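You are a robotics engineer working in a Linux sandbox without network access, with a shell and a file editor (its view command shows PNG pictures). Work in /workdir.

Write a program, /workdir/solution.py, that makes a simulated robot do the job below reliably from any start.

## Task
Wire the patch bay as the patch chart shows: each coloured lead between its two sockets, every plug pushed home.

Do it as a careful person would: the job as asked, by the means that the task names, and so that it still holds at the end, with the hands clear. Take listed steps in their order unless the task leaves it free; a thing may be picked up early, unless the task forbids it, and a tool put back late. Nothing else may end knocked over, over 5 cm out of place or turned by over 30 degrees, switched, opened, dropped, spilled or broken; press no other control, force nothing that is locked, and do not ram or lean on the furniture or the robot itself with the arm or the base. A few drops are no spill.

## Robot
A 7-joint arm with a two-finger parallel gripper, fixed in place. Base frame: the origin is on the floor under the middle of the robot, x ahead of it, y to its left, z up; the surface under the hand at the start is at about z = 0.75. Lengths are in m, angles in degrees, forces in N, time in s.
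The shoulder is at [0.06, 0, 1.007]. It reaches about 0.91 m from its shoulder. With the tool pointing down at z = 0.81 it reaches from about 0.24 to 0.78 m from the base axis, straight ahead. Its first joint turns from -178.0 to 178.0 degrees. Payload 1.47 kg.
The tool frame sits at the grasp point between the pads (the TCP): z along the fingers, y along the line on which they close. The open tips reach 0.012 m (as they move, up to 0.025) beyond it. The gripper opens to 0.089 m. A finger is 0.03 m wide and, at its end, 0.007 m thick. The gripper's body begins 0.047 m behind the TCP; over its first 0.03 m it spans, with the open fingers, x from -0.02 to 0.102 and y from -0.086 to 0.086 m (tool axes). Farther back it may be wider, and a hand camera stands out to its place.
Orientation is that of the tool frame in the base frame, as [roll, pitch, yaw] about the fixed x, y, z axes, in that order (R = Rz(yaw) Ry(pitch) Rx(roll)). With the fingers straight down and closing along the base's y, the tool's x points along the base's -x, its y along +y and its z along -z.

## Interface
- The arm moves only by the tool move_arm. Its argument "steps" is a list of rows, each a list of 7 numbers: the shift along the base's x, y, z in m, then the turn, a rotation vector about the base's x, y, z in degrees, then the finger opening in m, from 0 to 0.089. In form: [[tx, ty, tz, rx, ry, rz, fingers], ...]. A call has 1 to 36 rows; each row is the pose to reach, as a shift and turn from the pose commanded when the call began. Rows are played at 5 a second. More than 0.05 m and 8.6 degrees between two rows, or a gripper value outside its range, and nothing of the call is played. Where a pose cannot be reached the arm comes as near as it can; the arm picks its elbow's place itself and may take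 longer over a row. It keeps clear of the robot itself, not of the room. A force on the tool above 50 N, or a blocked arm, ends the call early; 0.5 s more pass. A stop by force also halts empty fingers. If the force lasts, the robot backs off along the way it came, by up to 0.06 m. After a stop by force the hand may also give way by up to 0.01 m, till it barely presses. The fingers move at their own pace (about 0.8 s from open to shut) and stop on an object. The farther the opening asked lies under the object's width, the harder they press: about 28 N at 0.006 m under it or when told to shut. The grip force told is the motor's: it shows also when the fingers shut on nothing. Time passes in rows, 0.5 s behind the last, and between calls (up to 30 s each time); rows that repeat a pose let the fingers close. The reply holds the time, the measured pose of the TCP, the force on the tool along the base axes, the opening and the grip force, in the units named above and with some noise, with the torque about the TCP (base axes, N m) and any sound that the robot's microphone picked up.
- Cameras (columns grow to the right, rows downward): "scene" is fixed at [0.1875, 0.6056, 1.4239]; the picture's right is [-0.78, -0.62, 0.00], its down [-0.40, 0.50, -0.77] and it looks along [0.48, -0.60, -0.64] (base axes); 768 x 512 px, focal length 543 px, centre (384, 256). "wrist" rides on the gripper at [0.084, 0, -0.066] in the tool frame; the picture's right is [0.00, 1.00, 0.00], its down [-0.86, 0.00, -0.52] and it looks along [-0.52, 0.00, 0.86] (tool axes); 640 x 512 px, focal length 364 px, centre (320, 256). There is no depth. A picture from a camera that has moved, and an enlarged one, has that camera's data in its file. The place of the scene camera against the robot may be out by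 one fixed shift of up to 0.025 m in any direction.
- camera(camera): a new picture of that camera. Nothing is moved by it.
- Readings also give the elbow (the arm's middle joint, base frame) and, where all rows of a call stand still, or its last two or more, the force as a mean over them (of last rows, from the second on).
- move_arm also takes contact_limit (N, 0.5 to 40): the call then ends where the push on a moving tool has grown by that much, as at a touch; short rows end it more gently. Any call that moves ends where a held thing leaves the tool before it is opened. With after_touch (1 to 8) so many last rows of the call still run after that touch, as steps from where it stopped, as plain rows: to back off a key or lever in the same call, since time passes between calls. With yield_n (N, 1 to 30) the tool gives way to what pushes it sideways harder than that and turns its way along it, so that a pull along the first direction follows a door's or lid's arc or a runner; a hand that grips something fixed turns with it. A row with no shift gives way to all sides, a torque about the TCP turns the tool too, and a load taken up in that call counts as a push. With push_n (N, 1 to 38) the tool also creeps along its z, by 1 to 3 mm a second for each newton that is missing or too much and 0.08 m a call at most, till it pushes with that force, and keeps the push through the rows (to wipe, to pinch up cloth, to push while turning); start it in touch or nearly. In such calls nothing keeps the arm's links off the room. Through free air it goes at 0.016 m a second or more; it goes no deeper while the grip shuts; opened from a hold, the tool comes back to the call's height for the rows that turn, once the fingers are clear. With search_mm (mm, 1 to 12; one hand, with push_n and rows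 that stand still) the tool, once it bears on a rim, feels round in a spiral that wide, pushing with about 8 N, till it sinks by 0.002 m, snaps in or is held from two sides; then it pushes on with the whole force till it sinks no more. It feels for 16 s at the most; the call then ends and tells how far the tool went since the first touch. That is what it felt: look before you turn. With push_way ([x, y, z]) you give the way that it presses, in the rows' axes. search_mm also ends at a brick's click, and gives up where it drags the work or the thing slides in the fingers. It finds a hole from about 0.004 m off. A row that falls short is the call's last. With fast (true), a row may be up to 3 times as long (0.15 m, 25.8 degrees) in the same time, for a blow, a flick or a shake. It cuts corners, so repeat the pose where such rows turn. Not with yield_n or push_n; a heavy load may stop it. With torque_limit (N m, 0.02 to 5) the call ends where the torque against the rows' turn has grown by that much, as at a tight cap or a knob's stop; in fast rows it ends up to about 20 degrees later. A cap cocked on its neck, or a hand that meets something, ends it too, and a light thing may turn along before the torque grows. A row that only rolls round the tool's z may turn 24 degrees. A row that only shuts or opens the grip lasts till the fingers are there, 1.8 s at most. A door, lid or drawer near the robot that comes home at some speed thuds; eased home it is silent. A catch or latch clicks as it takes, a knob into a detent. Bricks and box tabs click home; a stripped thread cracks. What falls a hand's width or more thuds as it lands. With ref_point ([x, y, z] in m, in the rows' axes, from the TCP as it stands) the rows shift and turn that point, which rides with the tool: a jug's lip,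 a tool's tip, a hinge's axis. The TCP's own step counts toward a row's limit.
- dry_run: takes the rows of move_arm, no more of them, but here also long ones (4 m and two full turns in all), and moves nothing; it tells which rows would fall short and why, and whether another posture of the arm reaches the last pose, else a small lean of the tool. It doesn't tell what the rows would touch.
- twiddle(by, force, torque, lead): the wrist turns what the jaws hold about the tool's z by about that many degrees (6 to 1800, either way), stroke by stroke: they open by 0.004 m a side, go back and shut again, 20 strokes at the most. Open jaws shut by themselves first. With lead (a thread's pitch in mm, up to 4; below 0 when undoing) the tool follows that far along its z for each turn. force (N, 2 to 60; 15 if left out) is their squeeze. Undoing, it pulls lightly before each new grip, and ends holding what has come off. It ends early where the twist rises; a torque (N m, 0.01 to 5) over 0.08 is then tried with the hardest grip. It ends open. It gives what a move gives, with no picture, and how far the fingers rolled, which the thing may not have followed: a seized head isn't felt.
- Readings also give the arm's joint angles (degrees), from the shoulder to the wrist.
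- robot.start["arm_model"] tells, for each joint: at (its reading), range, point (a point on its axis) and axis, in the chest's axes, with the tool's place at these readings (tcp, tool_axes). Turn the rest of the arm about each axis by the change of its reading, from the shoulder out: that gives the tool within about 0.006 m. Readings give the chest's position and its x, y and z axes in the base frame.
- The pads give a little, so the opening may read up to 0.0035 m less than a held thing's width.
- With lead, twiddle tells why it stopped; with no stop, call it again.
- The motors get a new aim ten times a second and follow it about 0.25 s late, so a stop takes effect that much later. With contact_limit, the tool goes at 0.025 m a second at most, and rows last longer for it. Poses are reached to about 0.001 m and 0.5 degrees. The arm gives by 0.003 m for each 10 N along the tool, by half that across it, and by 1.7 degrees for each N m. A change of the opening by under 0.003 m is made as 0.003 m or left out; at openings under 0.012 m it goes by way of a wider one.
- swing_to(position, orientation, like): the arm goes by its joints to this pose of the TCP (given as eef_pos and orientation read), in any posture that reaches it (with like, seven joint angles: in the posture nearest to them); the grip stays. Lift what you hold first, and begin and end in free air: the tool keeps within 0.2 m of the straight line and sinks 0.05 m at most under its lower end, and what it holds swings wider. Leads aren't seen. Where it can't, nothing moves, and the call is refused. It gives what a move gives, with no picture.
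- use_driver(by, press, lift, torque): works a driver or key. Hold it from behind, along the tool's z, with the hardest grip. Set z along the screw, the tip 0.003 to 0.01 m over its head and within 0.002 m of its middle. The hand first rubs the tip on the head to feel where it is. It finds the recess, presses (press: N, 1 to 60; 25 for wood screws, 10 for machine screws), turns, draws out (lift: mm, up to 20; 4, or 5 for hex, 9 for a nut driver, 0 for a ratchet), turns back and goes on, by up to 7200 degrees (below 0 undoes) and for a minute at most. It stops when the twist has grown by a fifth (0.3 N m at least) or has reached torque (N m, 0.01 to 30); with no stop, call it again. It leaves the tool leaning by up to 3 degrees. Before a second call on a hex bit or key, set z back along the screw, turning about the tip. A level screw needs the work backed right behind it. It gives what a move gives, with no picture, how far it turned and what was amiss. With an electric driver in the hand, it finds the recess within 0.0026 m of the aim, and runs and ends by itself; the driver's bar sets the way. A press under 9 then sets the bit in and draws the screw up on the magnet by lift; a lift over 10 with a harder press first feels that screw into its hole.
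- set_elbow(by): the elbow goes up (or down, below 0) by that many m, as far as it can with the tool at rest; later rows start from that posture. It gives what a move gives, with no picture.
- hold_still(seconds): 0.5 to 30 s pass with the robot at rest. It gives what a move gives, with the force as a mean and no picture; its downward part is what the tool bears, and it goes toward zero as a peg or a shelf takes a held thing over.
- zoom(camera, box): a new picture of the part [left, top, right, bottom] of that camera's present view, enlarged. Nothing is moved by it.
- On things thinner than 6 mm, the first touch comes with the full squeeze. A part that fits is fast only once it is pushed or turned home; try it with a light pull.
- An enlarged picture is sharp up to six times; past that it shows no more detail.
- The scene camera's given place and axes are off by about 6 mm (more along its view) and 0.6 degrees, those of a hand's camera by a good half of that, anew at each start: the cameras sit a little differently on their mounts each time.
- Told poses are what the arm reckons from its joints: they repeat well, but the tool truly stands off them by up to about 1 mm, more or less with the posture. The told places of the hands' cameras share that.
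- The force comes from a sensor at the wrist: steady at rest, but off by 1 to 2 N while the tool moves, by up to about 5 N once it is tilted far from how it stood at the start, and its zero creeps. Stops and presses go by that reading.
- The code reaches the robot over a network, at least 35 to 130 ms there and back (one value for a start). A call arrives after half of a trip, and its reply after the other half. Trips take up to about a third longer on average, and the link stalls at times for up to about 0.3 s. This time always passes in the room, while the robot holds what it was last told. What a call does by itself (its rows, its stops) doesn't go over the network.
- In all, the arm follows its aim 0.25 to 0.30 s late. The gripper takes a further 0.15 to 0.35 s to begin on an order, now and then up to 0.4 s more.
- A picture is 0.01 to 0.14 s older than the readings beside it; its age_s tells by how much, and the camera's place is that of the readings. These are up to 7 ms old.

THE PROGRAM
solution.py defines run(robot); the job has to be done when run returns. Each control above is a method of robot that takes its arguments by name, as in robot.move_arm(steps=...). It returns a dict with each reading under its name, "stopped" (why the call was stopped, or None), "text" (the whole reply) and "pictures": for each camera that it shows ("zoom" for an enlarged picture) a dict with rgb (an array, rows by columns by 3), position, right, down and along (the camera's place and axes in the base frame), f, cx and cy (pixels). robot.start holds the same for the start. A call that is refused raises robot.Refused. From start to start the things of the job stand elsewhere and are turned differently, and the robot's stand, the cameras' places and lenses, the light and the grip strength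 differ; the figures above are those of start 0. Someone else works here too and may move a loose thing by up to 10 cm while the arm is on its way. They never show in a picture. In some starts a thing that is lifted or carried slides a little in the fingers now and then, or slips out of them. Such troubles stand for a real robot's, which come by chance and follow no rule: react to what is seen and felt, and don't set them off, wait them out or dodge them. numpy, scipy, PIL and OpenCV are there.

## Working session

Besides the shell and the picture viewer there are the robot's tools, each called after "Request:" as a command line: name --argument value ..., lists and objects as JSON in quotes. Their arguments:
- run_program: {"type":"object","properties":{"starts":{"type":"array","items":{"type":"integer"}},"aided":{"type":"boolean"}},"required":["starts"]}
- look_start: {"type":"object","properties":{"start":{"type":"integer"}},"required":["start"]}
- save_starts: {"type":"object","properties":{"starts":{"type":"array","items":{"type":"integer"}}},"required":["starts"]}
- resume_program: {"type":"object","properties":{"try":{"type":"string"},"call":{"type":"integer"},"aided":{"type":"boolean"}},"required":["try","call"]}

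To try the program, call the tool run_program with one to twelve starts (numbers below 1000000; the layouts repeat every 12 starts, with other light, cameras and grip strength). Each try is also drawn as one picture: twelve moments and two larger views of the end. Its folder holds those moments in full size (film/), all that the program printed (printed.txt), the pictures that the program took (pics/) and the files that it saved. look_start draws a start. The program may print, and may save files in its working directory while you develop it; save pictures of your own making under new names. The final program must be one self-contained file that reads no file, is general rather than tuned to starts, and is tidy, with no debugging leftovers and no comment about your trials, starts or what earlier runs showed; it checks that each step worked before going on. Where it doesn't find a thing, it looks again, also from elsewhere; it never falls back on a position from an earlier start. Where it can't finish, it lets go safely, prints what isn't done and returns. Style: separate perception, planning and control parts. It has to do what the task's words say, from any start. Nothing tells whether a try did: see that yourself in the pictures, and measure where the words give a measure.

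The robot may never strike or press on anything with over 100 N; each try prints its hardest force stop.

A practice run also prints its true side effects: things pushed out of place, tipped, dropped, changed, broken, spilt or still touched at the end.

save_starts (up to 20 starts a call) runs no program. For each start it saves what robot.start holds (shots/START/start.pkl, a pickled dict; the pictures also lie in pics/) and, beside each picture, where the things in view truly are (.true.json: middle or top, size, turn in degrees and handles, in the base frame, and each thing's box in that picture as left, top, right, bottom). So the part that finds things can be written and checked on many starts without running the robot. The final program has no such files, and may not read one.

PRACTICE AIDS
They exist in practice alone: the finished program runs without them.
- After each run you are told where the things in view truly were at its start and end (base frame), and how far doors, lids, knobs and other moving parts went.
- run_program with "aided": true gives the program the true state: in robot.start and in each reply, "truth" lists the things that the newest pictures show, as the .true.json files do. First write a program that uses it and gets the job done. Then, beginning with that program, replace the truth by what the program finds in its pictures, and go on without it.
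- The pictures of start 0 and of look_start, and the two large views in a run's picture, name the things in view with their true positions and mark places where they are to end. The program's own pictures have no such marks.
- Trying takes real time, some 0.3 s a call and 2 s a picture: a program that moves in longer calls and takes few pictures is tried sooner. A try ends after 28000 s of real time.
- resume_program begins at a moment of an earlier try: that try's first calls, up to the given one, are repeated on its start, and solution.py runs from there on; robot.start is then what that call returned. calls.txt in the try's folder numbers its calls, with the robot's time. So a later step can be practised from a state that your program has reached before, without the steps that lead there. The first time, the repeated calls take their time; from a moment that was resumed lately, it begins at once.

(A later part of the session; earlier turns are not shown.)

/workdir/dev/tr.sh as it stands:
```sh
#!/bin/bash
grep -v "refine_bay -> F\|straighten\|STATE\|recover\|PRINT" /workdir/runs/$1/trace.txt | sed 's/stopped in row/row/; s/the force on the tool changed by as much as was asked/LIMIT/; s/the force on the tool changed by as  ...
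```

```bash
cd /workdir && cat src/a_geometry.py src/e_room.py src/g_arm.py
```

```text
"""Wires a patch bay as its chart shows."""
import itertools
from contextlib import suppress
from dataclasses import dataclass, field
from functools import cache, cached_property

import cv2
import numpy as np
from scipy import ndimage
from scipy.optimize import least_squares
from scipy.spatial import cKDTree
from scipy.spatial.transform import Rotation

# ---------------------------------------------------------------------------
# Geometry
# ---------------------------------------------------------------------------

UP = np.array([0.0, 0.0, 1.0])
TABLE_Z = 0.75


def unit(v):
    v = np.asarray(v, float)
    return v / (np.linalg.norm(v, axis=-1, keepdims=True) + 1e-12)


def norm(v):
    return np.linalg.norm(v, axis=-1)


def turn(axis, degrees):
    return Rotation.from_rotvec(np.asarray(axis, float) * degrees, degrees=True).as_matrix()


def heading(degrees):
    return np.array([np.cos(np.radians(degrees)), np.sin(np.radians(degrees)), 0.0])


def azimuth(v):
    return float(np.degrees(np.arctan2(v[1], v[0])))


def wrap(degrees):
    return (degrees + 180.0) % 360.0 - 180.0


def angle_between(a, b):
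    return float(np.degrees(np.arccos(np.clip(unit(a) @ unit(b), -1, 1))))


def cheapest(options, limit=np.inf):
    """The choice of the (cost, choice) pair that costs least; None if all cost more than the limit."""
    cost, choice = min(options, key=lambda option: option[0], default=(np.inf, None))
    return choice if cost <= limit else None


@dataclass
class Frame:
    origin: np.ndarray
    axes: np.ndarray

    @property
    def yaw(self):
        return azimuth(self.axes[:, 0])

    def to_base(self, local):
        return self.origin + np.asarray(local) @ self.axes.T

    def to_local(self, points):
        return (points - self.origin) @ self.axes


class Picture:
    """A picture with its pinhole camera; `mount` corrects the camera's told place and axes."""

    def __init__(self, data, mount=None):
        self.rgb = np.ascontiguousarray(data["rgb"], np.uint8)
        self.f = data["f"]
        self.centre = np.array([data["cx"], data["cy"]]) - 0.5
        self.told_origin = np.array(data["position"], float)
        axes = np.column_stack([data["right"], data["down"], data["along"]])
        self.told_axes = Rotation.from_matrix(axes).as_matrix()
        self.remount(np.zeros(6) if mount is None else mount)

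    def remount(self, mount):
        self.origin = self.told_origin + self.told_axes @ mount[:3]
        self.axes = self.told_axes @ Rotation.from_rotvec(mount[3:]).as_matrix()

    def depth(self, points):
        return (points - self.origin) @ self.axes[:, 2]

    def project(self, points):
        local = (points - self.origin) @ self.axes
        return self.centre + self.f * local[..., :2] / np.maximum(local[..., 2:], 1e-4)

    def rays(self, pixels):
        flat = (np.asarray(pixels, float) - self.centre) / self.f
        return flat @ self.axes[:, :2].T + self.axes[:, 2]

    def on_level(self, pixels, z):
        rays = self.rays(pixels)
        return self.origin + rays * ((z - self.origin[2]) / np.minimum(rays[..., 2:], -1e-3))

    def contains(self, pixels, margin=0):
        size = np.array(self.rgb.shape[1::-1]) - 1
        return np.all((pixels >= margin) & (pixels <= size - margin), axis=-1)

    def sample(self, points, image=None):
        """Values of the picture (or of a map laid over it) where the points appear."""
        return sample(self.rgb if image is None else image, self.project(points))


def sample(image, pixels):
    """Bilinear look-up of an image at an array of pixel positions."""
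    flat = np.clip(pixels, -1e4, 1e4).astype(np.float32).reshape(-1, 2)
    count = len(flat)
    grid = np.pad(flat, ((0, -count % 256), (0, 0))).reshape(-1, 256, 2)
    values = cv2.remap(image, grid, None, cv2.INTER_LINEAR, borderMode=cv2.BORDER_REPLICATE)
    return values.reshape((-1,) + image.shape[2:])[:count].reshape(pixels.shape[:-1] + image.shape[2:])


@dataclass
class Pose:
    """A pose of the tool. Yaw is the azimuth of its camera side, counted on through full turns;
    at zero pitch the fingers point down, and with more pitch they point towards the camera side."""
    position: np.ndarray
    yaw: float
    pitch: float = 0.0
    roll: float = 0.0

    @property
    def angles(self):
        return np.array([self.yaw, self.pitch, self.roll], float)

    @cached_property
    def axes(self):
        return Rotation.from_euler("ZYX", [self.yaw, -self.pitch, self.roll + 180], degrees=True).as_matrix()

    @staticmethod
    def placing(local, point, *angles):
        """The pose with these angles that brings a point of the tool frame to a point of the room."""
        return Pose(point - Pose(point, *angles).axes @ local, *angles)

    @staticmethod
    def read(reading, near_yaw):
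        roll, pitch, yaw = reading["orientation"]
        return Pose(np.array(reading["eef_pos"]), near_yaw + wrap(yaw - near_yaw), -pitch, wrap(roll - 180))

    def to_base(self, local):
        return self.position + np.asarray(local) @ self.axes.T

    def to_local(self, points):
        return (points - self.position) @ self.axes

    def shifted(self, shift):
        return Pose(self.position + shift, *self.angles)

    def backed(self, distance):
        return self.shifted(-distance * self.axes[:, 2])

    def raised_to(self, z):
        return self.shifted(max(z - self.position[2], 0) * UP)

    def towards(self, other, share):
        angles = self.angles + share * (other.angles - self.angles)
        return Pose(self.position + share * (other.position - self.position), *angles)


def densify(poses, step, degrees=8.0):
    """The way through the poses, without the first, in steps of limited length and turn."""
    way = []
    for start, end in zip(poses, poses[1:]):
        change = np.abs(end.angles - start.angles)
        spin = np.hypot(change[0] + change[2], change[1])
        count = int(max(norm(end.position - start.position) / step, spin / degrees)) + 1
        way += [start.towards(end, (k + 1) / count) for k in range(count)]
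    return way


# ---------------------------------------------------------------------------
# Planning: room for the hand
# ---------------------------------------------------------------------------

SHOULDER = np.array([0.06, 0.0, 1.007])
CAMERA, CAMERA_TILT = np.array([0.084, 0.0, -0.066]), 31.2
WIDE_OPEN, ROUND_PLUG, JUST_OPEN = 0.089, 0.026, 0.021
BAY_HALF = np.array([0.075, 0.159])
CORD_LENGTH = 0.33
HOME = Pose(np.array([0.44, 0.0, 1.08]), 0.0, 20.0)


@cache
def hand_points(opening):
    """Points all over the hand. Each part runs between two rectangles (x from, x to, y from, y to, z), in mm."""
    h = 500 * opening
    parts = [(5, (-16, 16, h, h + 7, 25), (-16, 16, h, h + 7, -17)),
             (6, (-9, 9, h + 13, h + 13, 14), (-9, 9, h + 13, h + 13, -17)),
             (9, (-15, 15, h, h + 18, -18), (-14, 14, h, min(h + 53, 86), -46)),
             (16, (-22, 22, 0, 52, -47), (-38, 38, 0, 50, -155)),
             (25, (-40, 40, 0, 53, -170), (-40, 40, 0, 40, -190)),
             (40, (-55, 55, 0, 55, -220), (-65, 65, 0, 65, -290)),
             (12, (-56, -32, 0, 20, -83), (-56, -32, 0, 20, -122)),
             (9, (95, 102, 0, 13, -68), (77, 108, 0, 13, -82)),
             (9, (77, 108, 0, 13, -82), (90, 115, 0, 13, -100)),
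             (9, (80, 88, 0, 6, -90), (32, 40, 0, 6, -130))]
    points = []
    for spacing, first, last in parts:
        def spaced(low, high):
            return np.linspace(low, high, int(np.ceil(np.max(np.abs(np.subtract(high, low))) / spacing)) + 1)

        for x0, x1, y0, y1, z in spaced(first, last):
            points += itertools.product(spaced(x0, x1), spaced(y0, y1), [z])
    return np.vstack([points, np.multiply(points, [1, -1, 1])]) / 1000


def box_distance(local, low, high):
    beyond = np.maximum(np.subtract(low, local), np.subtract(local, high))
    return norm(np.maximum(beyond, 0)) + np.minimum(beyond.max(-1), 0)


def overreach(pose):
    """By how much the pose lies outside the arm's comfortable range."""
    offset = pose.to_local(SHOULDER) + [0, 0, 0.247]
    wrist = np.hypot(np.hypot(*offset[:2]) - 0.076, offset[2])
    return max(wrist - 0.635, 0.19 - wrist, 0.0)


@dataclass
class Room:
    """What is known about the table: the bay, the chart, each lead's loose plugs, the lead in each socket,
    and how high those plugs stand that are in a socket but not home."""
    bay: Bay = None
    chart: Frame = None
    loose: dict = field(default_factory=dict)
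    filled: dict = field(default_factory=dict)
    standing: dict = field(default_factory=dict)

    @property
    def home(self):
        return set(self.filled) - set(self.standing)

    @property
    def free(self):
        return [socket for socket in range(len(SOCKETS)) if socket not in self.filled]

    def empty(self, patch):
        return [socket for socket in patch.sockets if socket not in self.filled]

    def note_moved(self, patch, old, new):
        self.loose[patch] = [plug for plug in self.loose[patch] + [new] if plug is not old and plug is not None]

    def note_standing(self, socket, patch, height):
        self.filled[socket], self.standing[socket] = patch, height

    def note_unplugged(self, socket):
        self.filled.pop(socket, None)
        self.standing.pop(socket, None)

    def floor(self, point):
        """The height of what a thing at this point lies on."""
        local = self.bay.to_local(point)
        return self.bay.origin[2] if np.all(np.abs(local[:2]) < BAY_HALF + 0.015) and local[2] > 0 else TABLE_Z

    def distances(self, points, top=0.0):
        """From each point to the chart or to the bay, taken as reaching up to `top` over its face."""
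        boxes = [(self.bay, [*-BAY_HALF, -0.2], [*BAY_HALF, top]), (self.chart, [-0.008, -0.225, 0], [0.2, 0.225, 0.315])]
        return np.min([np.ones(len(points))] + [box_distance(frame.to_local(points), *box) for frame, *box in boxes if frame], 0)

    def cords(self):
        """Points about where the cords of inserted plugs rise and arch."""
        points, share = [], np.linspace(0, 1, 25)[:, None]
        for patch in dict.fromkeys(self.filled.values()):
            ends = self.bay.sockets[[socket for socket in patch.sockets if socket in self.filled]] + 0.046 * UP
            rise = 0.4 * (CORD_LENGTH - 0.9 * norm(ends[-1] - ends[0])) if len(ends) == 2 else 0.04
            points += list(ends[0] + (ends[-1] - ends[0]) * np.sin(share * np.pi / 2) ** 2 + rise * np.sin(share * np.pi) * UP)
        return points

    def judge(self, apart_from=None):
        """A judge of poses in the room as it is now, leaving out the plug at the given point."""
        plugs = [plug for plugs in self.loose.values() for plug in plugs]
        plugs += [Plug(self.bay.sockets[socket], -UP) for socket in self.filled]
        plugs = [plug for plug in plugs if apart_from is None or norm(plug.middle - apart_from) > 0.013]
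        on_bay = apart_from is not None and 0 < apart_from[2] - self.bay.origin[2] < 0.015
        return Judge(self, [plug.at(np.arange(-0.042, 0.027, 0.006)) for plug in plugs], -0.005 if on_bay else 0.0)


class Judge:
    """Rates poses of the hand: 0 is free, about 1 grazes something, more collides."""

    def __init__(self, room, plug_points, bay_top):
        self.room, self.bay_top = room, bay_top
        self.plugs, self.cords = (cKDTree(np.reshape(points, (-1, 3))) for points in (plug_points, room.cords()))

    def cost(self, pose, opening=ROUND_PLUG, margin=0.01, held=None):
        local = hand_points(opening)
        points = pose.to_base(local if held is None else np.vstack([local, held.at(np.linspace(-0.03, 0.034, 9))]))
        plug_gap = self.plugs.query(points, distance_upper_bound=0.05)[0].min() - BARREL_RADIUS
        cord_gap = self.cords.query(points, distance_upper_bound=0.05)[0].min()
        gaps = np.array([self.room.distances(points, self.bay_top).min(), plug_gap])
        sunk = max(TABLE_Z - 0.001 - points[:, 2].min(), 0)
        return (np.maximum(1 - gaps / margin, 0) ** 2).sum() + 0.4 * ramp(cord_gap, 0.03, 0) + 300 * (sunk + overreach(pose))

    def way_cost(self, poses, **options):
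        return max(self.cost(pose, **options) for pose in densify(poses, 0.025, 12))

    def route(self, start, goal, **options):
        """Waypoints through free air from one pose to another."""
        def inward(pose):
            return pose.shifted([min(0.42 - pose.position[0], 0), 0, 0])

        ways = [[goal], [start.raised_to(goal.position[2]), goal.raised_to(start.position[2]), goal]]
        for z in (0.88, 0.96, 1.03, 1.1):
            first, last = start.raised_to(z), goal.raised_to(z)
            ways += [[first, last, goal], [inward(first), inward(last), goal], [first, inward(first), inward(last), last, goal]]
        unavoidable = max(self.cost(pose, margin=0.025, **options) for pose in (start, goal))
        costs = []
        for way in ways:
            costs.append(self.way_cost([start, *way], margin=0.025, **options))
            if costs[-1] <= unavoidable + 0.1:
                return way
        return ways[int(np.argmin(costs))]


# ---------------------------------------------------------------------------
# Control: the arm
# ---------------------------------------------------------------------------

MOST_ROWS = 36


class Setback(Exception):
    """A step did not work out; the job recovers and tries again."""


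class OutOfReach(Setback):
    """The arm fell short of a pose."""


class Arm:
    """Turns poses into rows, and keeps track of the pose last commanded."""

    def __init__(self, robot):
        self.robot, self.reading = robot, robot.start
        self.pose = Pose.read(self.reading, azimuth(self.reading["eef_pos"]) - self.reading["joint angles"][6])
        self.opening = WIDE_OPEN
        self.mount = np.zeros(6)

    @property
    def measured(self):
        return Pose.read(self.reading, self.pose.yaw)

    @property
    def force(self):
        return np.array(self.reading.get("mean force") or self.reading["contact_force"])

    @property
    def holding(self):
        return self.opening == 0 and self.reading["grip_width"] > 0.0025

    @property
    def holds_barrel(self):
        return self.opening == 0 and 0.0115 < self.reading["grip_width"] < 0.0162

    def rows(self, way):
        turns = [Rotation.from_matrix(pose.axes @ self.pose.axes.T).as_rotvec(degrees=True) for pose in way]
        return [np.r_[pose.position - self.pose.position, spin, self.opening].tolist() for pose, spin in zip(way, turns)]

    def play(self, way, **options):
        """One call; gives what cut it short, if anything did."""
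        try:
            self.reading = self.robot.move_arm(steps=self.rows(way), **options)
        except self.robot.Refused as refusal:
            raise Setback(f"a move was refused ({refusal})") from refusal
        trouble, fell_short = self.reading["stopped"], "out of reach" in self.reading["text"]
        self.pose = self.measured if trouble or fell_short or "push_n" in options or "yield_n" in options else way[-1]
        if fell_short:
            raise OutOfReach("a pose is out of reach")
        return trouble

    def move(self, *poses, step=0.04, rest=0, **options):
        way = densify([self.pose, *poses], step)
        way += way[-1:] * rest
        was_holding = self.holding
        while way:
            rows = way[:MOST_ROWS]
            trouble = self.play(rows, **options)
            if was_holding and not self.holding:
                raise Setback("the plug slipped out of the fingers")
            if trouble and "left the tool" not in trouble:
                raise Setback(trouble.split(";")[0])
            gaps = [norm(pose.position - self.pose.position) + 0.1 * np.abs(pose.axes - self.pose.axes).max() for pose in rows]
            way = way[np.argmin(gaps) + 1:] or way[-1:] if trouble else way[MOST_ROWS:]

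    def move_until_touch(self, goal, tolerance, limit=5):
        """Go slowly to a pose; a touch may end the move within the tolerance."""
        try:
            self.move(goal, step=0.0025, contact_limit=limit)
        except Setback:
            if norm(self.pose.position - goal.position) > tolerance:
                raise

    def grip(self, opening):
        if opening != self.opening:
            self.opening = opening
            self.play([self.pose] * 3)

    def push_down(self, force, rows, **options):
        """Push with a force; tells whether something snapped in."""
        self.play([self.pose] * rows, push_n=float(np.clip(force, 1, 38)), push_way=[0, 0, -1], **options)
        return any(line.startswith("heard") and "snap" in line for line in self.reading["text"].splitlines())

    def look(self, box=None):
        reply = self.robot.zoom(camera="wrist", box=box) if box else self.robot.camera(camera="wrist")
        return Picture(reply["pictures"]["zoom" if box else "wrist"], self.mount)

    def look_at_scene(self):
        return Picture(self.robot.camera(camera="scene")["pictures"]["scene"])

    @property
    def contorted(self):
        joints = self.reading["joint angles"]
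        return abs(joints[2]) > 45 or abs(joints[4]) > 100

    def swing(self, goal):
        """Go by the joints into the upright posture; tells whether that was possible."""
        bearing = azimuth(goal.position - SHOULDER)
        like = [bearing, -10, 0, 115, 0, 80, float(np.clip(bearing - goal.yaw, -170, 170))]
        try:
            self.reading = self.robot.swing_to(position=goal.position.tolist(), like=like,
                                               orientation=wrap(np.array([goal.roll + 180, -goal.pitch, goal.yaw])).tolist())
        except self.robot.Refused:
            return False
        self.pose = Pose.read(self.reading, goal.yaw)
        return True

    def straighten(self, goal):
        """Go to a pose with the elbow up and the wrist the right way round. The hand swings out, so this needs free air."""
        for way in ([goal], [HOME], [HOME.shifted(0.1 * UP), goal]):
            if self.swing(goal):
                return
            with suppress(self.robot.Refused):
                self.reading = self.robot.set_elbow(by=0.2)
            with suppress(OutOfReach):
                self.move(*way)
```

```bash
cd /workdir && cat src/d_plugs.py; cat dev/b.sh dev/x1.py dev/ed.py dev/sb.sh dev/t.sh; cat dev/trace.py 2>/dev/null | head -120; ls dev
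```

```text
# ---------------------------------------------------------------------------
# Perception: the plugs
# ---------------------------------------------------------------------------

SHAFT_LENGTH, BARREL_LENGTH, SLEEVE_LENGTH = 0.030, 0.034, 0.012
BARREL_RADIUS, RING_GAP = 0.007, 0.005
CROSS_MARKS = np.array([[-BARREL_LENGTH, 0.007], [0, 0.0062], [0.0202, 0.003]])
LYING_Z = TABLE_Z + BARREL_RADIUS
CLEARLY_SEEN = 0.6


@dataclass
class Plug:
    """A plug: where its shaft leaves the barrel, which way its tip points, and how well each picture bears it out."""
    front: np.ndarray
    way: np.ndarray
    support: np.ndarray = None

    def at(self, along):
        return self.front + np.multiply.outer(along, self.way)

    @property
    def tip(self):
        return self.at(SHAFT_LENGTH)

    @property
    def middle(self):
        return self.at(-BARREL_LENGTH / 2)

    @property
    def tail(self):
        return self.at(-BARREL_LENGTH - SLEEVE_LENGTH)

    @property
    def droop(self):
        return angle_between(self.way, UP) - 90

    def inside(self, frame):
        return Plug(frame.to_local(self.front), self.way @ frame.axes, self.support)

    def outside(self, frame):
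        return Plug(frame.to_base(self.front), frame.axes @ self.way, self.support)


def ramp(values, zero, one):
    return np.clip((values - zero) / (one - zero), 0, 1)


def chroma(rgb):
    """Colour without brightness, as (warm against cold, green against magenta)."""
    return np.log(np.asarray(rgb, np.float32) + 4) @ np.float32([[1, -0.58], [0, 1.16], [-1, -0.58]])


def tint_map(picture, rgb, paper):
    """How much each pixel has the given colour, from 0 to 1."""
    smooth = cv2.GaussianBlur(picture.rgb.astype(np.float32), (0, 0), 0.7)
    light = smooth.max(2) / np.percentile(smooth[::8, ::8].max(2), 90)
    wanted = chroma(rgb) - chroma(paper)
    if norm(wanted) < 0.3:
        warm, green = np.moveaxis(chroma(smooth) - chroma(rgb), -1, 0)
        warm -= np.clip(np.percentile(warm[light > 0.6], 60), 0.1, 0.2)
        tint = ramp(warm, -0.045, -0.115) * ramp(warm, -0.4, -0.28) * ramp(abs(green), 0.12, 0.05) * ramp(light, 0.3, 0.5)
    else:
        seen = chroma(smooth) - chroma(paper)
        along = seen @ unit(wanted)
        tint = ramp(along / norm(wanted), 0.27, 0.5) * ramp(along / (norm(seen) + 1e-6), 0.86, 0.95) * ramp(light, 0.1, 0.2)
    return tint.astype(np.float32)


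class Sight:
    """One picture, prepared for finding the plugs of one colour.

    Probes are laid out round a plug in millimetres as (along its axis, across it, bulge of a rim, along its image)."""

    OUTLINE = np.array([[s, 7 * side, 0, 0, 0, side, 0, 0] for s in (-3, -9, -16, -23, -29) for side in (-1, 1)]
                       + [[0, 5.2 * side, 4.7, 0, 0, 0, 0, 1] for side in (-1, 1)] * 2
                       + [[-33.5, 4.8 * side, -3.5, 0, 0, 0, 0, -1] for side in (-1, 1)] * 2).reshape(-1, 2, 4)
    CORE = np.array([[s, w, 0, 0] for s in (-7, -14, -21, -27) for w in (-2.5, 2.5)])
    SLEEVE = np.array([[s, w, -2, 0] for s in (-39, -43) for w in (-1.8, 1.8)])
    RINGS = np.array([[s, w, 0, 0] for s in (15.8, 18.3, 20.8, 23.3, 25.8) for w in (-1.8, 0, 1.8)])

    def __init__(self, picture, rgb, paper):
        self.picture = picture
        self.tint = tint_map(picture, rgb, paper)
        self.light = np.log(picture.rgb.max(2).astype(np.float32) + 8)

    def pixels(self, fronts, ways, probes):
        """Where the probes appear for each of many poses."""
        view = unit(fronts - self.picture.origin)
        across = unit(np.cross(ways, view))
        along = np.cross(view, across)
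        slant = np.abs((ways * view).sum(-1, keepdims=True))
        return self.picture.project(fronts[:, None] + probes @ np.stack([ways, across, slant * along, along], 1) / 1000)

    def match(self, fronts, ways, margins=(0.7, 1.5, 2.6)):
        """How well plugs in these poses explain the picture, from about 0 to 1."""
        def probe(image, probes):
            return sample(image, self.pixels(fronts, ways, probes))

        edge, outward = self.OUTLINE[:, 0], self.OUTLINE[:, 1]
        inner, outer = (probe(self.tint, np.vstack([edge + side * m * outward for m in margins])) for side in (-1, 1))
        core = probe(self.tint, self.CORE).mean(1)
        sleeve = ramp(probe(self.light, self.CORE).mean(1, keepdims=True) - probe(self.light, self.SLEEVE), 0.2, 0.9).mean(1)
        shaft = probe(self.light, self.RINGS).reshape(-1, 5, 3).mean(2)
        rings = ramp(np.minimum(shaft[:, :3:2], shaft[:, 2::2]) - shaft[:, 1::2], 0, 0.3).mean(1)
        in_view = self.picture.contains(self.picture.project(fronts - 0.017 * ways), 5)
        side_on = ramp(np.abs((unit(fronts - self.picture.origin) * ways).sum(1)), 1.2, 0.75)
        return (inner - outer).mean(1) * (0.5 + 0.5 * core) * (0.6 + 0.4 * sleeve + 0.15 * rings) * in_view * side_on

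    def seeds(self):
        """Pixels in the middle of coloured areas about as wide as a barrel."""
        depth = cv2.distanceTransform(np.uint8(cv2.blur(self.tint, (3, 3)) > 0.5), cv2.DIST_L2, 5)
        rows, columns = np.nonzero((depth >= 2.5) & (depth > ndimage.maximum_filter(depth, 7) - 0.3))
        pixels, widths = np.c_[columns, rows], depth[rows, columns]
        places = self.picture.on_level(pixels, LYING_Z)
        sizes = widths * self.picture.depth(places) / self.picture.f / BARREL_RADIUS
        chosen = []
        for k in sorted(np.flatnonzero((sizes > 0.6) & (sizes < 2.5) & (places[:, 0] > 0.15)), key=lambda k: -widths[k]):
            if not chosen or norm(pixels[chosen] - pixels[k]).min() > 2 * widths[k]:
                chosen.append(k)
        return pixels[chosen]

    def first_guess(self, pixel):
        """The best of a coarse set of poses whose barrel covers the pixel."""
        levels = [self.picture.on_level(pixel, LYING_Z + height) for height in (0, 0.055)]
        ways = [turn(UP, yaw) @ turn([0, 1, 0], droop)[:, 0] for droop in (0, 35, 65) for yaw in range(0, 360, 15)]
        ways = np.repeat(ways, 5, 0)
        fronts = np.vstack([level + ways * np.resize(np.linspace(0.007, 0.027, 5), (len(ways), 1)) for level in levels])
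        ways = np.vstack([ways] * len(levels))
        scores = self.match(fronts, ways, margins=(2.6,)) + plausibility(fronts, ways)
        return Plug(fronts[scores.argmax()], ways[scores.argmax()], scores.max(keepdims=True))


def plausibility(fronts, ways):
    """A plug does not sink into the table, and most often it lies flat on it."""
    sag = BARREL_RADIUS * np.hypot(ways[:, 0], ways[:, 1])
    ends = [SHAFT_LENGTH * ways[:, 2] - 0.3 * sag, -sag, -BARREL_LENGTH * ways[:, 2] - sag]
    gap = fronts[:, 2] + np.min(ends, 0) - TABLE_Z
    return 60 * np.minimum(gap + 0.001, 0) - 0.07 * ramp(gap, 0.001, 0.006) - 0.5 * gap - 0.04 * ramp(abs(ways[:, 2]), 0, 0.15)


def polish(sights, plug, shift=0.002, swing=0.12):
    """Improve a plug's pose by a shrinking random search."""
    random = np.random.default_rng(0)
    mean, spread = np.r_[plug.middle, plug.way], np.diag(np.repeat([shift, swing], 3) ** 2)
    for _ in range(12):
        trials = np.vstack([mean, random.multivariate_normal(mean, spread, 120)])
        ways = trials[:, 3:] = unit(trials[:, 3:])
        fronts = trials[:, :3] + ways * BARREL_LENGTH / 2
        support = np.array([sight.match(fronts, ways) for sight in sights])
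        best = np.argsort(-np.maximum(support, 0.25).sum(0) - plausibility(fronts, ways))[:15]
        steps = trials[best] - mean
        mean, spread = trials[best].mean(0), 0.3 * spread + 0.7 * steps.T @ steps / len(best)
    return Plug(fronts[best[0]], ways[best[0]], support[:, best[0]])


def settle_depth(sights, seen_by, plug):
    """Of the poses that look alike from one camera, the one that suits all pictures best."""
    view = unit(plug.middle - seen_by.picture.origin)
    flat = unit(plug.way - (plug.way @ view) * view)
    heights, slants = (grid.reshape(-1, 1) for grid in np.meshgrid(np.arange(0, 0.13, 0.004), np.arange(-1.2, 1.21, 0.15)))
    ways = np.cos(slants) * flat + np.sin(slants) * view
    fronts = plug.middle + view * (LYING_Z + heights - plug.middle[2]) / view[2] + ways * BARREL_LENGTH / 2
    best = (sum(sight.match(fronts, ways) for sight in sights) + plausibility(fronts, ways)).argmax()
    return Plug(fronts[best], ways[best])


def flattened(picture, plug):
    """The pose flat on the table that looks most alike in the picture."""
    middle, front = picture.on_level(picture.project(np.array([plug.middle, plug.front])), LYING_Z)
    return Plug(middle + unit(front - middle) * BARREL_LENGTH / 2, unit(front - middle))


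def distinct(plugs, sights):
    """Best first, without those that merely explain a better one's pixels over again."""
    kept = []
    for plug in sorted(plugs, key=lambda plug: -plug.support.sum()):
        eye = sights[plug.support.argmax()].picture.origin
        if all(norm(np.cross(other.middle - eye, unit(plug.middle - eye))) > 0.012 for other in kept):
            kept.append(plug)
    return kept


def best_fit(sights, starts):
    fits = [polish(sights, start) for start in starts]
    return max(fits, key=lambda fit: fit.support.sum() + plausibility(fit.front[None], fit.way[None])[0])


def find_plugs(sights):
    """The plugs of one colour that show clearly (in two pictures, if there are several), best first."""
    found = []
    for sight in sights:
        for guess in distinct([sight.first_guess(pixel) for pixel in sight.seeds()], [sight])[:6]:
            plug = best_fit([sight], [guess, Plug(guess.at(-BARREL_LENGTH), -guess.way)]) if guess.support[0] > 0.3 else guess
            if plug.support[0] > 0.45:
                found.append(best_fit(sights, [settle_depth(sights, sight, plug), flattened(sight.picture, plug)]))
    return [plug for plug in distinct(found, sights) if np.sort(plug.support)[-2:].mean() > CLEARLY_SEEN]


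def strongest(places, response, count=6):
    """The highest peaks of a response, as (place, height)."""
    peaks = 1 + np.flatnonzero((response[1:-1] >= response[:-2]) & (response[1:-1] > response[2:]))
    peaks = peaks[np.argsort(-response[peaks])[:count]]
    return [(places[k] + (places[1] - places[0]) * peak_offset(*response[k - 1:k + 2]), response[k]) for k in peaks]


def cross_marks(picture, plug, reach):
    """Where along the image of a plug's expected axis its rear rim, its front rim and its pair of rings may be."""
    across = unit(np.cross(plug.way, plug.middle - picture.origin))
    along, beside = np.arange(-0.056, 0.042, 0.0002), np.arange(-0.006, 0.0061, 0.0003)
    strip = picture.sample(plug.at(along)[:, None] + beside[:, None] * across, picture.rgb.astype(np.float32)) + 8
    left, middle, right = (strip[:, np.abs(beside - at) < half].mean(1) for at, half in [(-0.0048, 0.0007), (0, 0.002), (0.0048, 0.0007)])

    def change(line, steps):
        return (ndimage.shift(line, (-steps, 0), order=0, mode="nearest") - line) / ndimage.gaussian_filter1d(line, 20, axis=0)

    rear = (change(middle, 2) - change(middle, -2)).max(1)
    front = np.sort([norm(change(line, 2) - change(line, -2)) for line in (left, middle, right)], 0)[:2].mean(0)
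    dark = np.minimum(change(middle, 7), change(middle, -7)).mean(1)
    rings = sum(np.interp(along + side * RING_GAP / 2, along, np.maximum(dark, 0) ** 0.5) for side in (-1, 1)) ** 2 / 4
    return [strongest(along, ndimage.gaussian_filter1d(response, 1.5) * (np.abs(along - mark) < reach))
            for response, mark in zip((rear, front, rings), CROSS_MARKS[:, 0])]


def measure_plug(picture, expected, leeway, marks=3):
    """A plug seen side on, about where expected; None if it does not show.

    `leeway` tells how far it may have slid along itself, come nearer, and swung towards the camera (radians)."""
    candidates = cross_marks(picture, expected, 0.02 if marks == 3 else 0.013)
    eye = picture.origin - expected.front
    nearer = unit(eye - (eye @ expected.way) * expected.way)
    eye = complex(eye @ expected.way, eye @ nearer)
    pivot = -BARREL_LENGTH / 2

    def moved(points, x):
        return (points - pivot) * np.exp(1j * x[2]) + pivot + complex(*x[:2])

    def misfit(x, places):
        rays = moved(CROSS_MARKS[:marks] @ [1, 1j], x) - eye
        return np.r_[(eye.real - eye.imag * rays.real / rays.imag - places) / 0.00015, np.arcsinh(x / leeway)]

    options = []
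    for choice in itertools.product(*candidates[:marks]):
        places, heights = np.transpose(choice)
        if heights.min() > 0.06 and np.allclose(np.diff(places), np.diff(CROSS_MARKS[:marks, 0]), rtol=0.3):
            fit = least_squares(misfit, np.zeros(3), x_scale=leeway, args=(places,))
            options.append((0.25 * fit.cost - np.log(np.minimum(heights, 0.8)).sum(), fit.x))
    x = cheapest(options, 2.2 * marks)
    if x is None:
        return None
    front = moved(0, x)
    return Plug(expected.at(front.real) + front.imag * nearer, np.cos(x[2]) * expected.way + np.sin(x[2]) * nearer)


def measure_held(picture, pose, expected, marks=3):
    """The plug between the fingers in the tool frame, or None; it can only have shifted in the plane of the pads."""
    plug = measure_plug(picture, expected.outside(pose), np.array([0.003, 0.002, 0.025]), marks)
    return plug and plug.inside(pose)


def standing_height(sights, hole):
    """How far above the bay the barrel of a plug standing in the hole is; None if no such plug shows."""
    heights = np.arange(0, 0.026, 0.001)
    ways = unit(np.array(list(itertools.product(*[(-0.12, -0.06, 0, 0.06, 0.12)] * 2, [-1.0]))))
    scores = np.array([[sight.match(hole - height * ways, ways).max() for height in heights] for sight in sights])
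    scores = np.sort(scores, 0)[-2:].mean(0) + 0.1 * (heights == 0)
    return heights[scores.argmax()] if scores.max() > 0.5 else None


#!/bin/bash
cd /workdir; if [ "$1" = final ]; then cat src/*.py > solution.py; else cat src/*.py dev/trace.py $1 dev/log.py > solution.py; fi; python3 -m py_compile solution.py
MOST_TIME = 720
MOST_SETBACKS = 3
exec(open('/workdir/dev/sub.py').read())
import re
def fn(f,name,new):
    p='/workdir/src/'+f+'.py'; s=open(p).read()
    m=re.search(r'^( *)def '+name+r'\(.*?\n(?=\n*(?:\Z|(?!\1 |\n)))',s,re.S|re.M); assert m,name
    a,b=m.span()
    if not new:
        while b<len(s) and s[b]=='\n': b+=1
    open(p,'w').write(s[:a]+new.lstrip('\n')+s[b:])
def rep(f,a,b,n=1):
    p='/workdir/src/'+f+'.py'; s=open(p).read(); assert s.count(a)==n,(a,s.count(a)); open(p,'w').write(s.replace(a,b))
#!/bin/bash
for d in /workdir/runs/$1_start*; do echo "== $(basename $d) $(grep END $d/trace.txt)"; grep SETBACK $d/trace.txt | sed "s/SETBACK //; s/stopped in row/row/; s/the force on the tool changed by as much as was asked/LIMIT/; s/'//g; s/, move\]/]/; s/move_lead, move_lead/move_lead/" | awk '{k=$0; sub(/^#[0-9]+ /,"",k); if (k==p) {n++} else { if (p!="") print f, (n>1?"x" n:""); f=$0; n=1; p=k}} END {if (p!="") print f, (n>1?"x" n:"")}' | cut -c1-${2:-200}; done
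#!/bin/bash
/workdir/dev/tr.sh $1 ${2:-14} ${3:-999} ${4:-100} | grep -v "held . \[\|${5:-find ->}" | sed 's/ \[\[.*//' | awk '{printf "%s | ", $0} END {print ""}' | sed "s/note_standing/ST/g; s/note_unplugged/UNPL/g; s/P(//g; s/ \[[01]\.[0-9]*\])//g; s/standing_height ->/sh/g; s/'//g; s/ \]/]/g"


# ---- dev tracing ----
import builtins as _b, traceback as _tb
np.set_printoptions(suppress=True, precision=4, linewidth=200)
_T = open('trace.txt', 'w')
_NAMES = {0: 'red', 1: 'yellow', 3: 'green', 4: 'purple', 5: 'white', 6: 'blue'}
def _fmt(v):
    if isinstance(v, Patch): return _NAMES[v.sockets[0]]
    if isinstance(v, Plug): return f"P({v.front.round(4)} az{azimuth(v.way):.0f} dr{v.droop:.0f} {'' if v.support is None else v.support.round(2)})"
    if isinstance(v, Pose): return f"H({v.position.round(3)} {v.yaw:.0f} {v.pitch:.0f})"
    if isinstance(v, Frame): return f"F({v.origin.round(4)} {v.yaw:.1f})"
    if isinstance(v, (list, tuple)): return '[' + ' '.join(_fmt(x) for x in v[:2]) + ']'
    if isinstance(v, (float, np.floating)): return f'{v:.4f}'
    if isinstance(v, (int, str, np.ndarray, np.integer, np.bool_)) or v is None: return str(v)
    return '.'
def _t(*a): _b.print(f'#{len(SPY.meta)-1}', *a, file=_T, flush=True); _b.print('--', *a, file=SPY.log, flush=True)
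def _wrap(owner, name, before=True):
    f = owner[name] if isinstance(owner, dict) else getattr(owner, name)
    def g(*a, **k):
        if before: _t(name, *(_fmt(x) for x in a if _fmt(x) != '.'))
        r = f(*a, **k)
        if r is not None or not before: _t('  ', name, '->', _fmt(r))
        return r
    owner.__setitem__(name, g) if isinstance(owner, dict) else setattr(owner, name, g)
for _n in ('move_lead', 'draw_out', 'insert', 'put_down', 'recover', 'reseat', 'unplug', 'clear_hole'): _wrap(Hand, _n)
for _n in ('find_bay', 'inspect'): _wrap(Scout, _n)
_wrap(Arm, 'straighten'); _wrap(Scout, 'find', False); _wrap(Room, 'note_standing'); _wrap(Room, 'note_unplugged')
for _n in ('standing_height', 'refine_bay'): _wrap(globals(), _n, False)
_mh = measure_held
def measure_held(picture, pose, expected, marks=3):
    r = _mh(picture, pose, expected, marks); SPY.meta[-1].update(tag='held', expected=(expected.front, expected.way), marks=marks)
    _t('   held', marks, None if r is None else f"{((r.middle - expected.middle) * 1000).round(1)} {angle_between(r.way, expected.way):.1f}"); return r
def _snap(job, tag):
    c = SPY.start['pictures'].get('scene')
    if c is None: c = SPY.start['pictures']['scene'] = SPY.camera(camera='scene')['pictures']['scene']
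    P = Picture(c); X = job.room.bay.to_base([-0.08, 0.03, 0.02]); u, v = P.project(X); h = min(P.f * 0.22 / P.depth(X), 255)
    u = np.clip(u, 1.5 * h, 768 - 1.5 * h); v = np.clip(v, h, 512 - h); SPY.tag = 'snap ' + tag
    SPY.zoom(camera='scene', box=[int(x) for x in (u - 1.5 * h, v - h, u + 1.5 * h, v + h)]); SPY.tag = ''
def _traced(name):
    f = getattr(Job, name)
    def g(job, patch, *a):
        SPY.extra = dict(mount=job.scout.arm.mount, colour=patch.rgb, paper=job.scout.paper, name=_fmt(patch), bay=(job.room.bay.origin, job.room.bay.axes), colours=[p.rgb for p in job.scout.patches])
        job.scout.arm.play([job.scout.arm.pose]); _keep(job)
        try: return f(job, patch, *a)
        except Setback as e: _t('SETBACK', e, [f.name for f in _tb.extract_tb(e.__traceback__) if f.name != 'g'][1:]); raise
        finally: _snap(job, _fmt(patch))
    setattr(Job, name, g)
_ph = Hand.press_home
def _press(hand, socket, hole):
    ch = hand.check_hold
    def c(**k):
        r = ch(**k); tr = [t['centre'][2] for t in SPY.truth or [] if t['name'].endswith('plug') and norm((np.array(t['centre']) - hole)[:2]) < 0.012]
        _t('HEIGHT', socket, f'{(r.front[2] - hole[2]) * 1000:.1f}', *tr); return r
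    hand.check_hold = c
    try: return _ph(hand, socket, hole)
    finally: del hand.check_hold
Hand.press_home = _press
import pickle as _pk, io as _io, base64 as _b64
class _P(_pk.Pickler):
    def persistent_id(s, o): return o.__name__ if isinstance(o, type) and o.__name__ in ('Room', 'Bay', 'Frame', 'Patch', 'Plug', 'Pose') else None
class _U(_pk.Unpickler):
    def persistent_load(s, n): return globals()[n]
STATES = []
def _keep(job):
    a = job.scout.arm; _t('STATE', SPY.n)
    _P(open(f'state{SPY.n}.pkl', 'wb')).dump((job.room, job.scout.patches, job.scout.paper, a.mount, a.pose, a.opening, {k: v for k, v in a.reading.items() if k != 'pictures'}))
_traced('advance'); _traced('park')
class _Enough(Exception): pass
_att = Job.attempt; _SETBACKS = []; MOST_SETBACKS = 8; MOST_TIME = 2200
def _attempt(job, *a):
    ok = _att(job, *a)
    if not ok: _SETBACKS.append(1)
    if len(_SETBACKS) >= MOST_SETBACKS or SPY.last['time_s'] > MOST_TIME: raise _Enough
    return ok
Job.attempt = _attempt
def print(*a, **k):
    if 'file' in k: return _b.print(*a, **k)
    _t('PRINT', *a) if a[0].startswith('Setback') else _b.print(*a)
def run(robot):
    job = Job(robot)
    if STATES:
        a = job.scout.arm; st = min((_U(_io.BytesIO(_b64.b64decode(s))).load() for s in STATES), key=lambda s: norm(s[4].position - a.pose.position))
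        job.room, job.scout.patches, job.scout.paper, a.mount, a.pose, a.opening, _ = st; job.scout.room = job.hand.room = job.room
        job.scout.study_bay = job.scout.study_chart = job.survey = lambda: None
    try: job.work()
    except _Enough: _b.print('cut short')
    _b.print(len(job.room.home), 'home', len(_SETBACKS), 'setbacks'); _t('END', len(job.room.home), 'home', len(_SETBACKS), 'setbacks', SPY.last['time_s'])
b.sh
base.py
c1.py
e1.py
e10.py
e2.py
e3.py
e4.py
e5.py
e6.py
e7.py
e8.py
e9.py
ed.py
film.py
kin.py
lib.py
log.py
m.py
mv.py
rod.py
sb.sh
snaps.py
st.py
sub.py
t.sh
t1.py
t10.py
t11.py
t12.py
t13.py
t2.py
t3.py
t4.py
t5.py
t6.py
t7.py
t8.py
t9.py
tint.py
tr.sh
trace.py
x1.py
x2.py
```

```bash
cd /workdir && for s in 48 50 57 59; do echo "== $s"; dev/t.sh 024_start$s 14 999 170; done; cat dev/snaps.py
```

```text
== 48
#14 move_lead blue [0.541 -0.301 0.756] az179 dr0 | #19 insert blue 6 [0.471 -0.053 0.756] az82 dr-0 | #25 ST 6 blue 0.012 | #26 HEIGHT 6 0.2 0.813 | #31 put_down | #33 insert blue 13 [0.429 -0.057 0.756] az123 dr0 | #39 ST 13 blue 0.012 | #40 HEIGHT 13 -0.1 0.813 | #42 move_lead white [0.461 0.245 0.765] az-177 dr-13 | #47 insert white 5 [0.462 0.008 0.757] az92 dr5 | #53 ST 5 white 0.012 | #54 HEIGHT 5 0.2 0.813 | #56 insert white 12 [0.443 -0.047 0.758] az135 dr-0 | #62 ST 12 white 0.011 | #63 HEIGHT 12 -0.1 0.813 | #65 move_lead purple [0.459 -0.374 0.756] az-171 dr-0 | #70 insert purple 4 [0.466 0.044 0.756] az93 dr1 | #76 ST 4 purple 0.011 | #77 HEIGHT 4 0.5 | #79 insert purple 15 [0.440 -0.016 0.756] az140 dr-0 | #82 SETBACK the plug has been moved [insert, pick_up] | #83 find_bay | #89 SETBACK the plug is not where it was [pick_up] | #90 END 5 home 2 setbacks 733.3 | 
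== 50
#14 move_lead blue [0.565 -0.186 0.756] az-179 dr0 | #19 insert blue 6 [0.430 0.006 0.756] az99 dr-0 | #25 ST 6 blue 0.012 | #26 HEIGHT 6 -0.0 0.813 | #31 put_down | #33 insert blue 13 [0.378 -0.013 0.756] az143 dr0 | #39 ST 13 blue 0.012 | #40 HEIGHT 13 0.6 0.813 | #42 move_lead white [0.662 0.391 0.759] az164 dr15 | #47 insert white 5 [0.387 0.059 0.76] az107 dr14 | #53 ST 5 white 0.011 | #54 HEIGHT 5 0.1 0.813 | #56 insert white 12 [0.383 -0.001 0.765] az153 dr24 | #62 ST 12 white 0.011 | #63 HEIGHT 12 0.1 0.813 | #65 move_lead purple [0.633 -0.326 0.757] az-151 dr-0 | #70 insert purple 4 [0.380 0.093 0.756] az115 dr-0 | #76 ST 4 purple 0.012 | #77 HEIGHT 4 0.2 0.813 | #79 insert purple 15 [0.377 0.030 0.757] az160 dr-0 | #82 SETBACK the plug has been moved [insert, pick_up] | #83 find_bay | #88 put_down | #93 put_down | #94 END 5 home 1 setbacks 746.6 | 
== 57
#14 move_lead red [0.420 0.018 0.766] az147 dr-14 | #17 draw_out [0.536 -0.054 0.760] | #18 find_bay | #20 move_lead blue [0.461 -0.288 0.757] az-156 dr0 | #23 draw_out [0.538 -0.255 0.762] | #24 find_bay | #26 move_lead blue [0.376 -0.139 0.756] az105 dr0 | #31 move_lead blue [0.398 -0.263 0.757] az16 dr0 | #36 move_lead blue [0.436 -0.130 0.756] az134 dr0 | #39 draw_out [0.539 -0.236 0.754] | #40 find_bay | #42 move_lead blue [0.359 -0.216 0.757] az43 dr-0 | #47 move_lead blue [0.404 -0.117 0.756] az140 dr0 | #50 draw_out [0.533 -0.224 0.756] | #50 SETBACK a pose is out of reach [move_lead, move_lead, draw_out, move, play] | #51 put_down | #51 find_bay | #53 move_lead blue [0.403 -0.118 0.756] az143 dr0 | #56 draw_out [0.535 -0.221 0.756] | #56 SETBACK a pose is out of reach [move_lead, move_lead, draw_out, move, play] | #57 put_down | #57 find_bay | #59 move_lead blue [0.403 -0.118 0.756] az142 dr1 | #62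 draw_out [0.537 -0.219 0.756] | #62 SETBACK a pose is out of reach [move_lead, move_lead, draw_out, move, play] | #63 put_down | #63 END 0 home 3 setbacks 736.4 | 
== 59
#14 move_lead red [0.470 0.091 0.756] az166 dr-0 | #17 draw_out [0.582 0.063 0.768] | #18 find_bay | #20 move_lead blue [0.726 -0.261 0.756] az-149 dr0 | #25 insert blue 6 [0.511 0.023 0.756] az85 dr0 | #31 ST 6 blue 0.011 | #32 HEIGHT 6 1.0 0.813 | #34 insert blue 13 [0.501 -0.021 0.756] az115 dr1 | #40 ST 13 blue 0.011 | #41 HEIGHT 13 0.4 0.813 | #43 move_lead white [0.608 0.291 0.759] az160 dr15 | #48 insert white 5 [0.496 0.027 0.759] az89 dr14 | #54 ST 5 white 0.012 | #55 HEIGHT 5 0.7 0.813 | #57 insert white 12 [0.486 0.011 0.761] az126 dr17 | #63 ST 12 white 0.011 | #64 HEIGHT 12 0.4 0.813 | #66 move_lead purple [0.475 -0.345 0.756] az-171 dr-0 | #71 insert purple 4 [0.490 0.093 0.756] az103 dr-0 | #77 ST 4 purple 0.011 | #78 HEIGHT 4 0.9 | #80 insert purple 15 [0.468 0.020 0.756] az147 dr0 | #86 ST 15 purple 0.011 | #87 HEIGHT 15 0.8 | #88 END 6 home 0 setbacks 774.3 | 
exec(open('/workdir/dev/lib.py').read())
# usage: snaps.py cols width run:tag[:from-to]|run:i,j ...
cols=int(sys.argv[1]); w=int(sys.argv[2]); ims=[]
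for a in sys.argv[3:]:
    run,sel,*rng=a.split(':'); run=run.replace('_','_start'); M=pics(run,lazy=True)
    idx=[int(x)%len(M) for x in sel.split(',')] if sel[-1].isdigit() else [i for i,m in enumerate(M) if m['tag'].startswith(sel)]
    if rng: lo,hi=map(int,rng[0].split('-')); idx=[i for i in idx if lo<=i<=hi]
    for i in idx:
        im=cv2.imread(M[i]['file'])[...,::-1]; im=cv2.resize(im,(w,int(w*im.shape[0]/im.shape[1])),interpolation=cv2.INTER_AREA)
        im=(255*(im/255.)**0.75).astype(np.uint8)
        cv2.putText(im,f"{run.split('start')[1]}:{i}",(4,16),0,0.55,(0,255,255),2); ims.append(im)
save('v',tile(ims,cols))
```

```bash
cd /workdir && python3 dev/snaps.py 4 480 024_57:snap && echo ok
```

```text
ok
```

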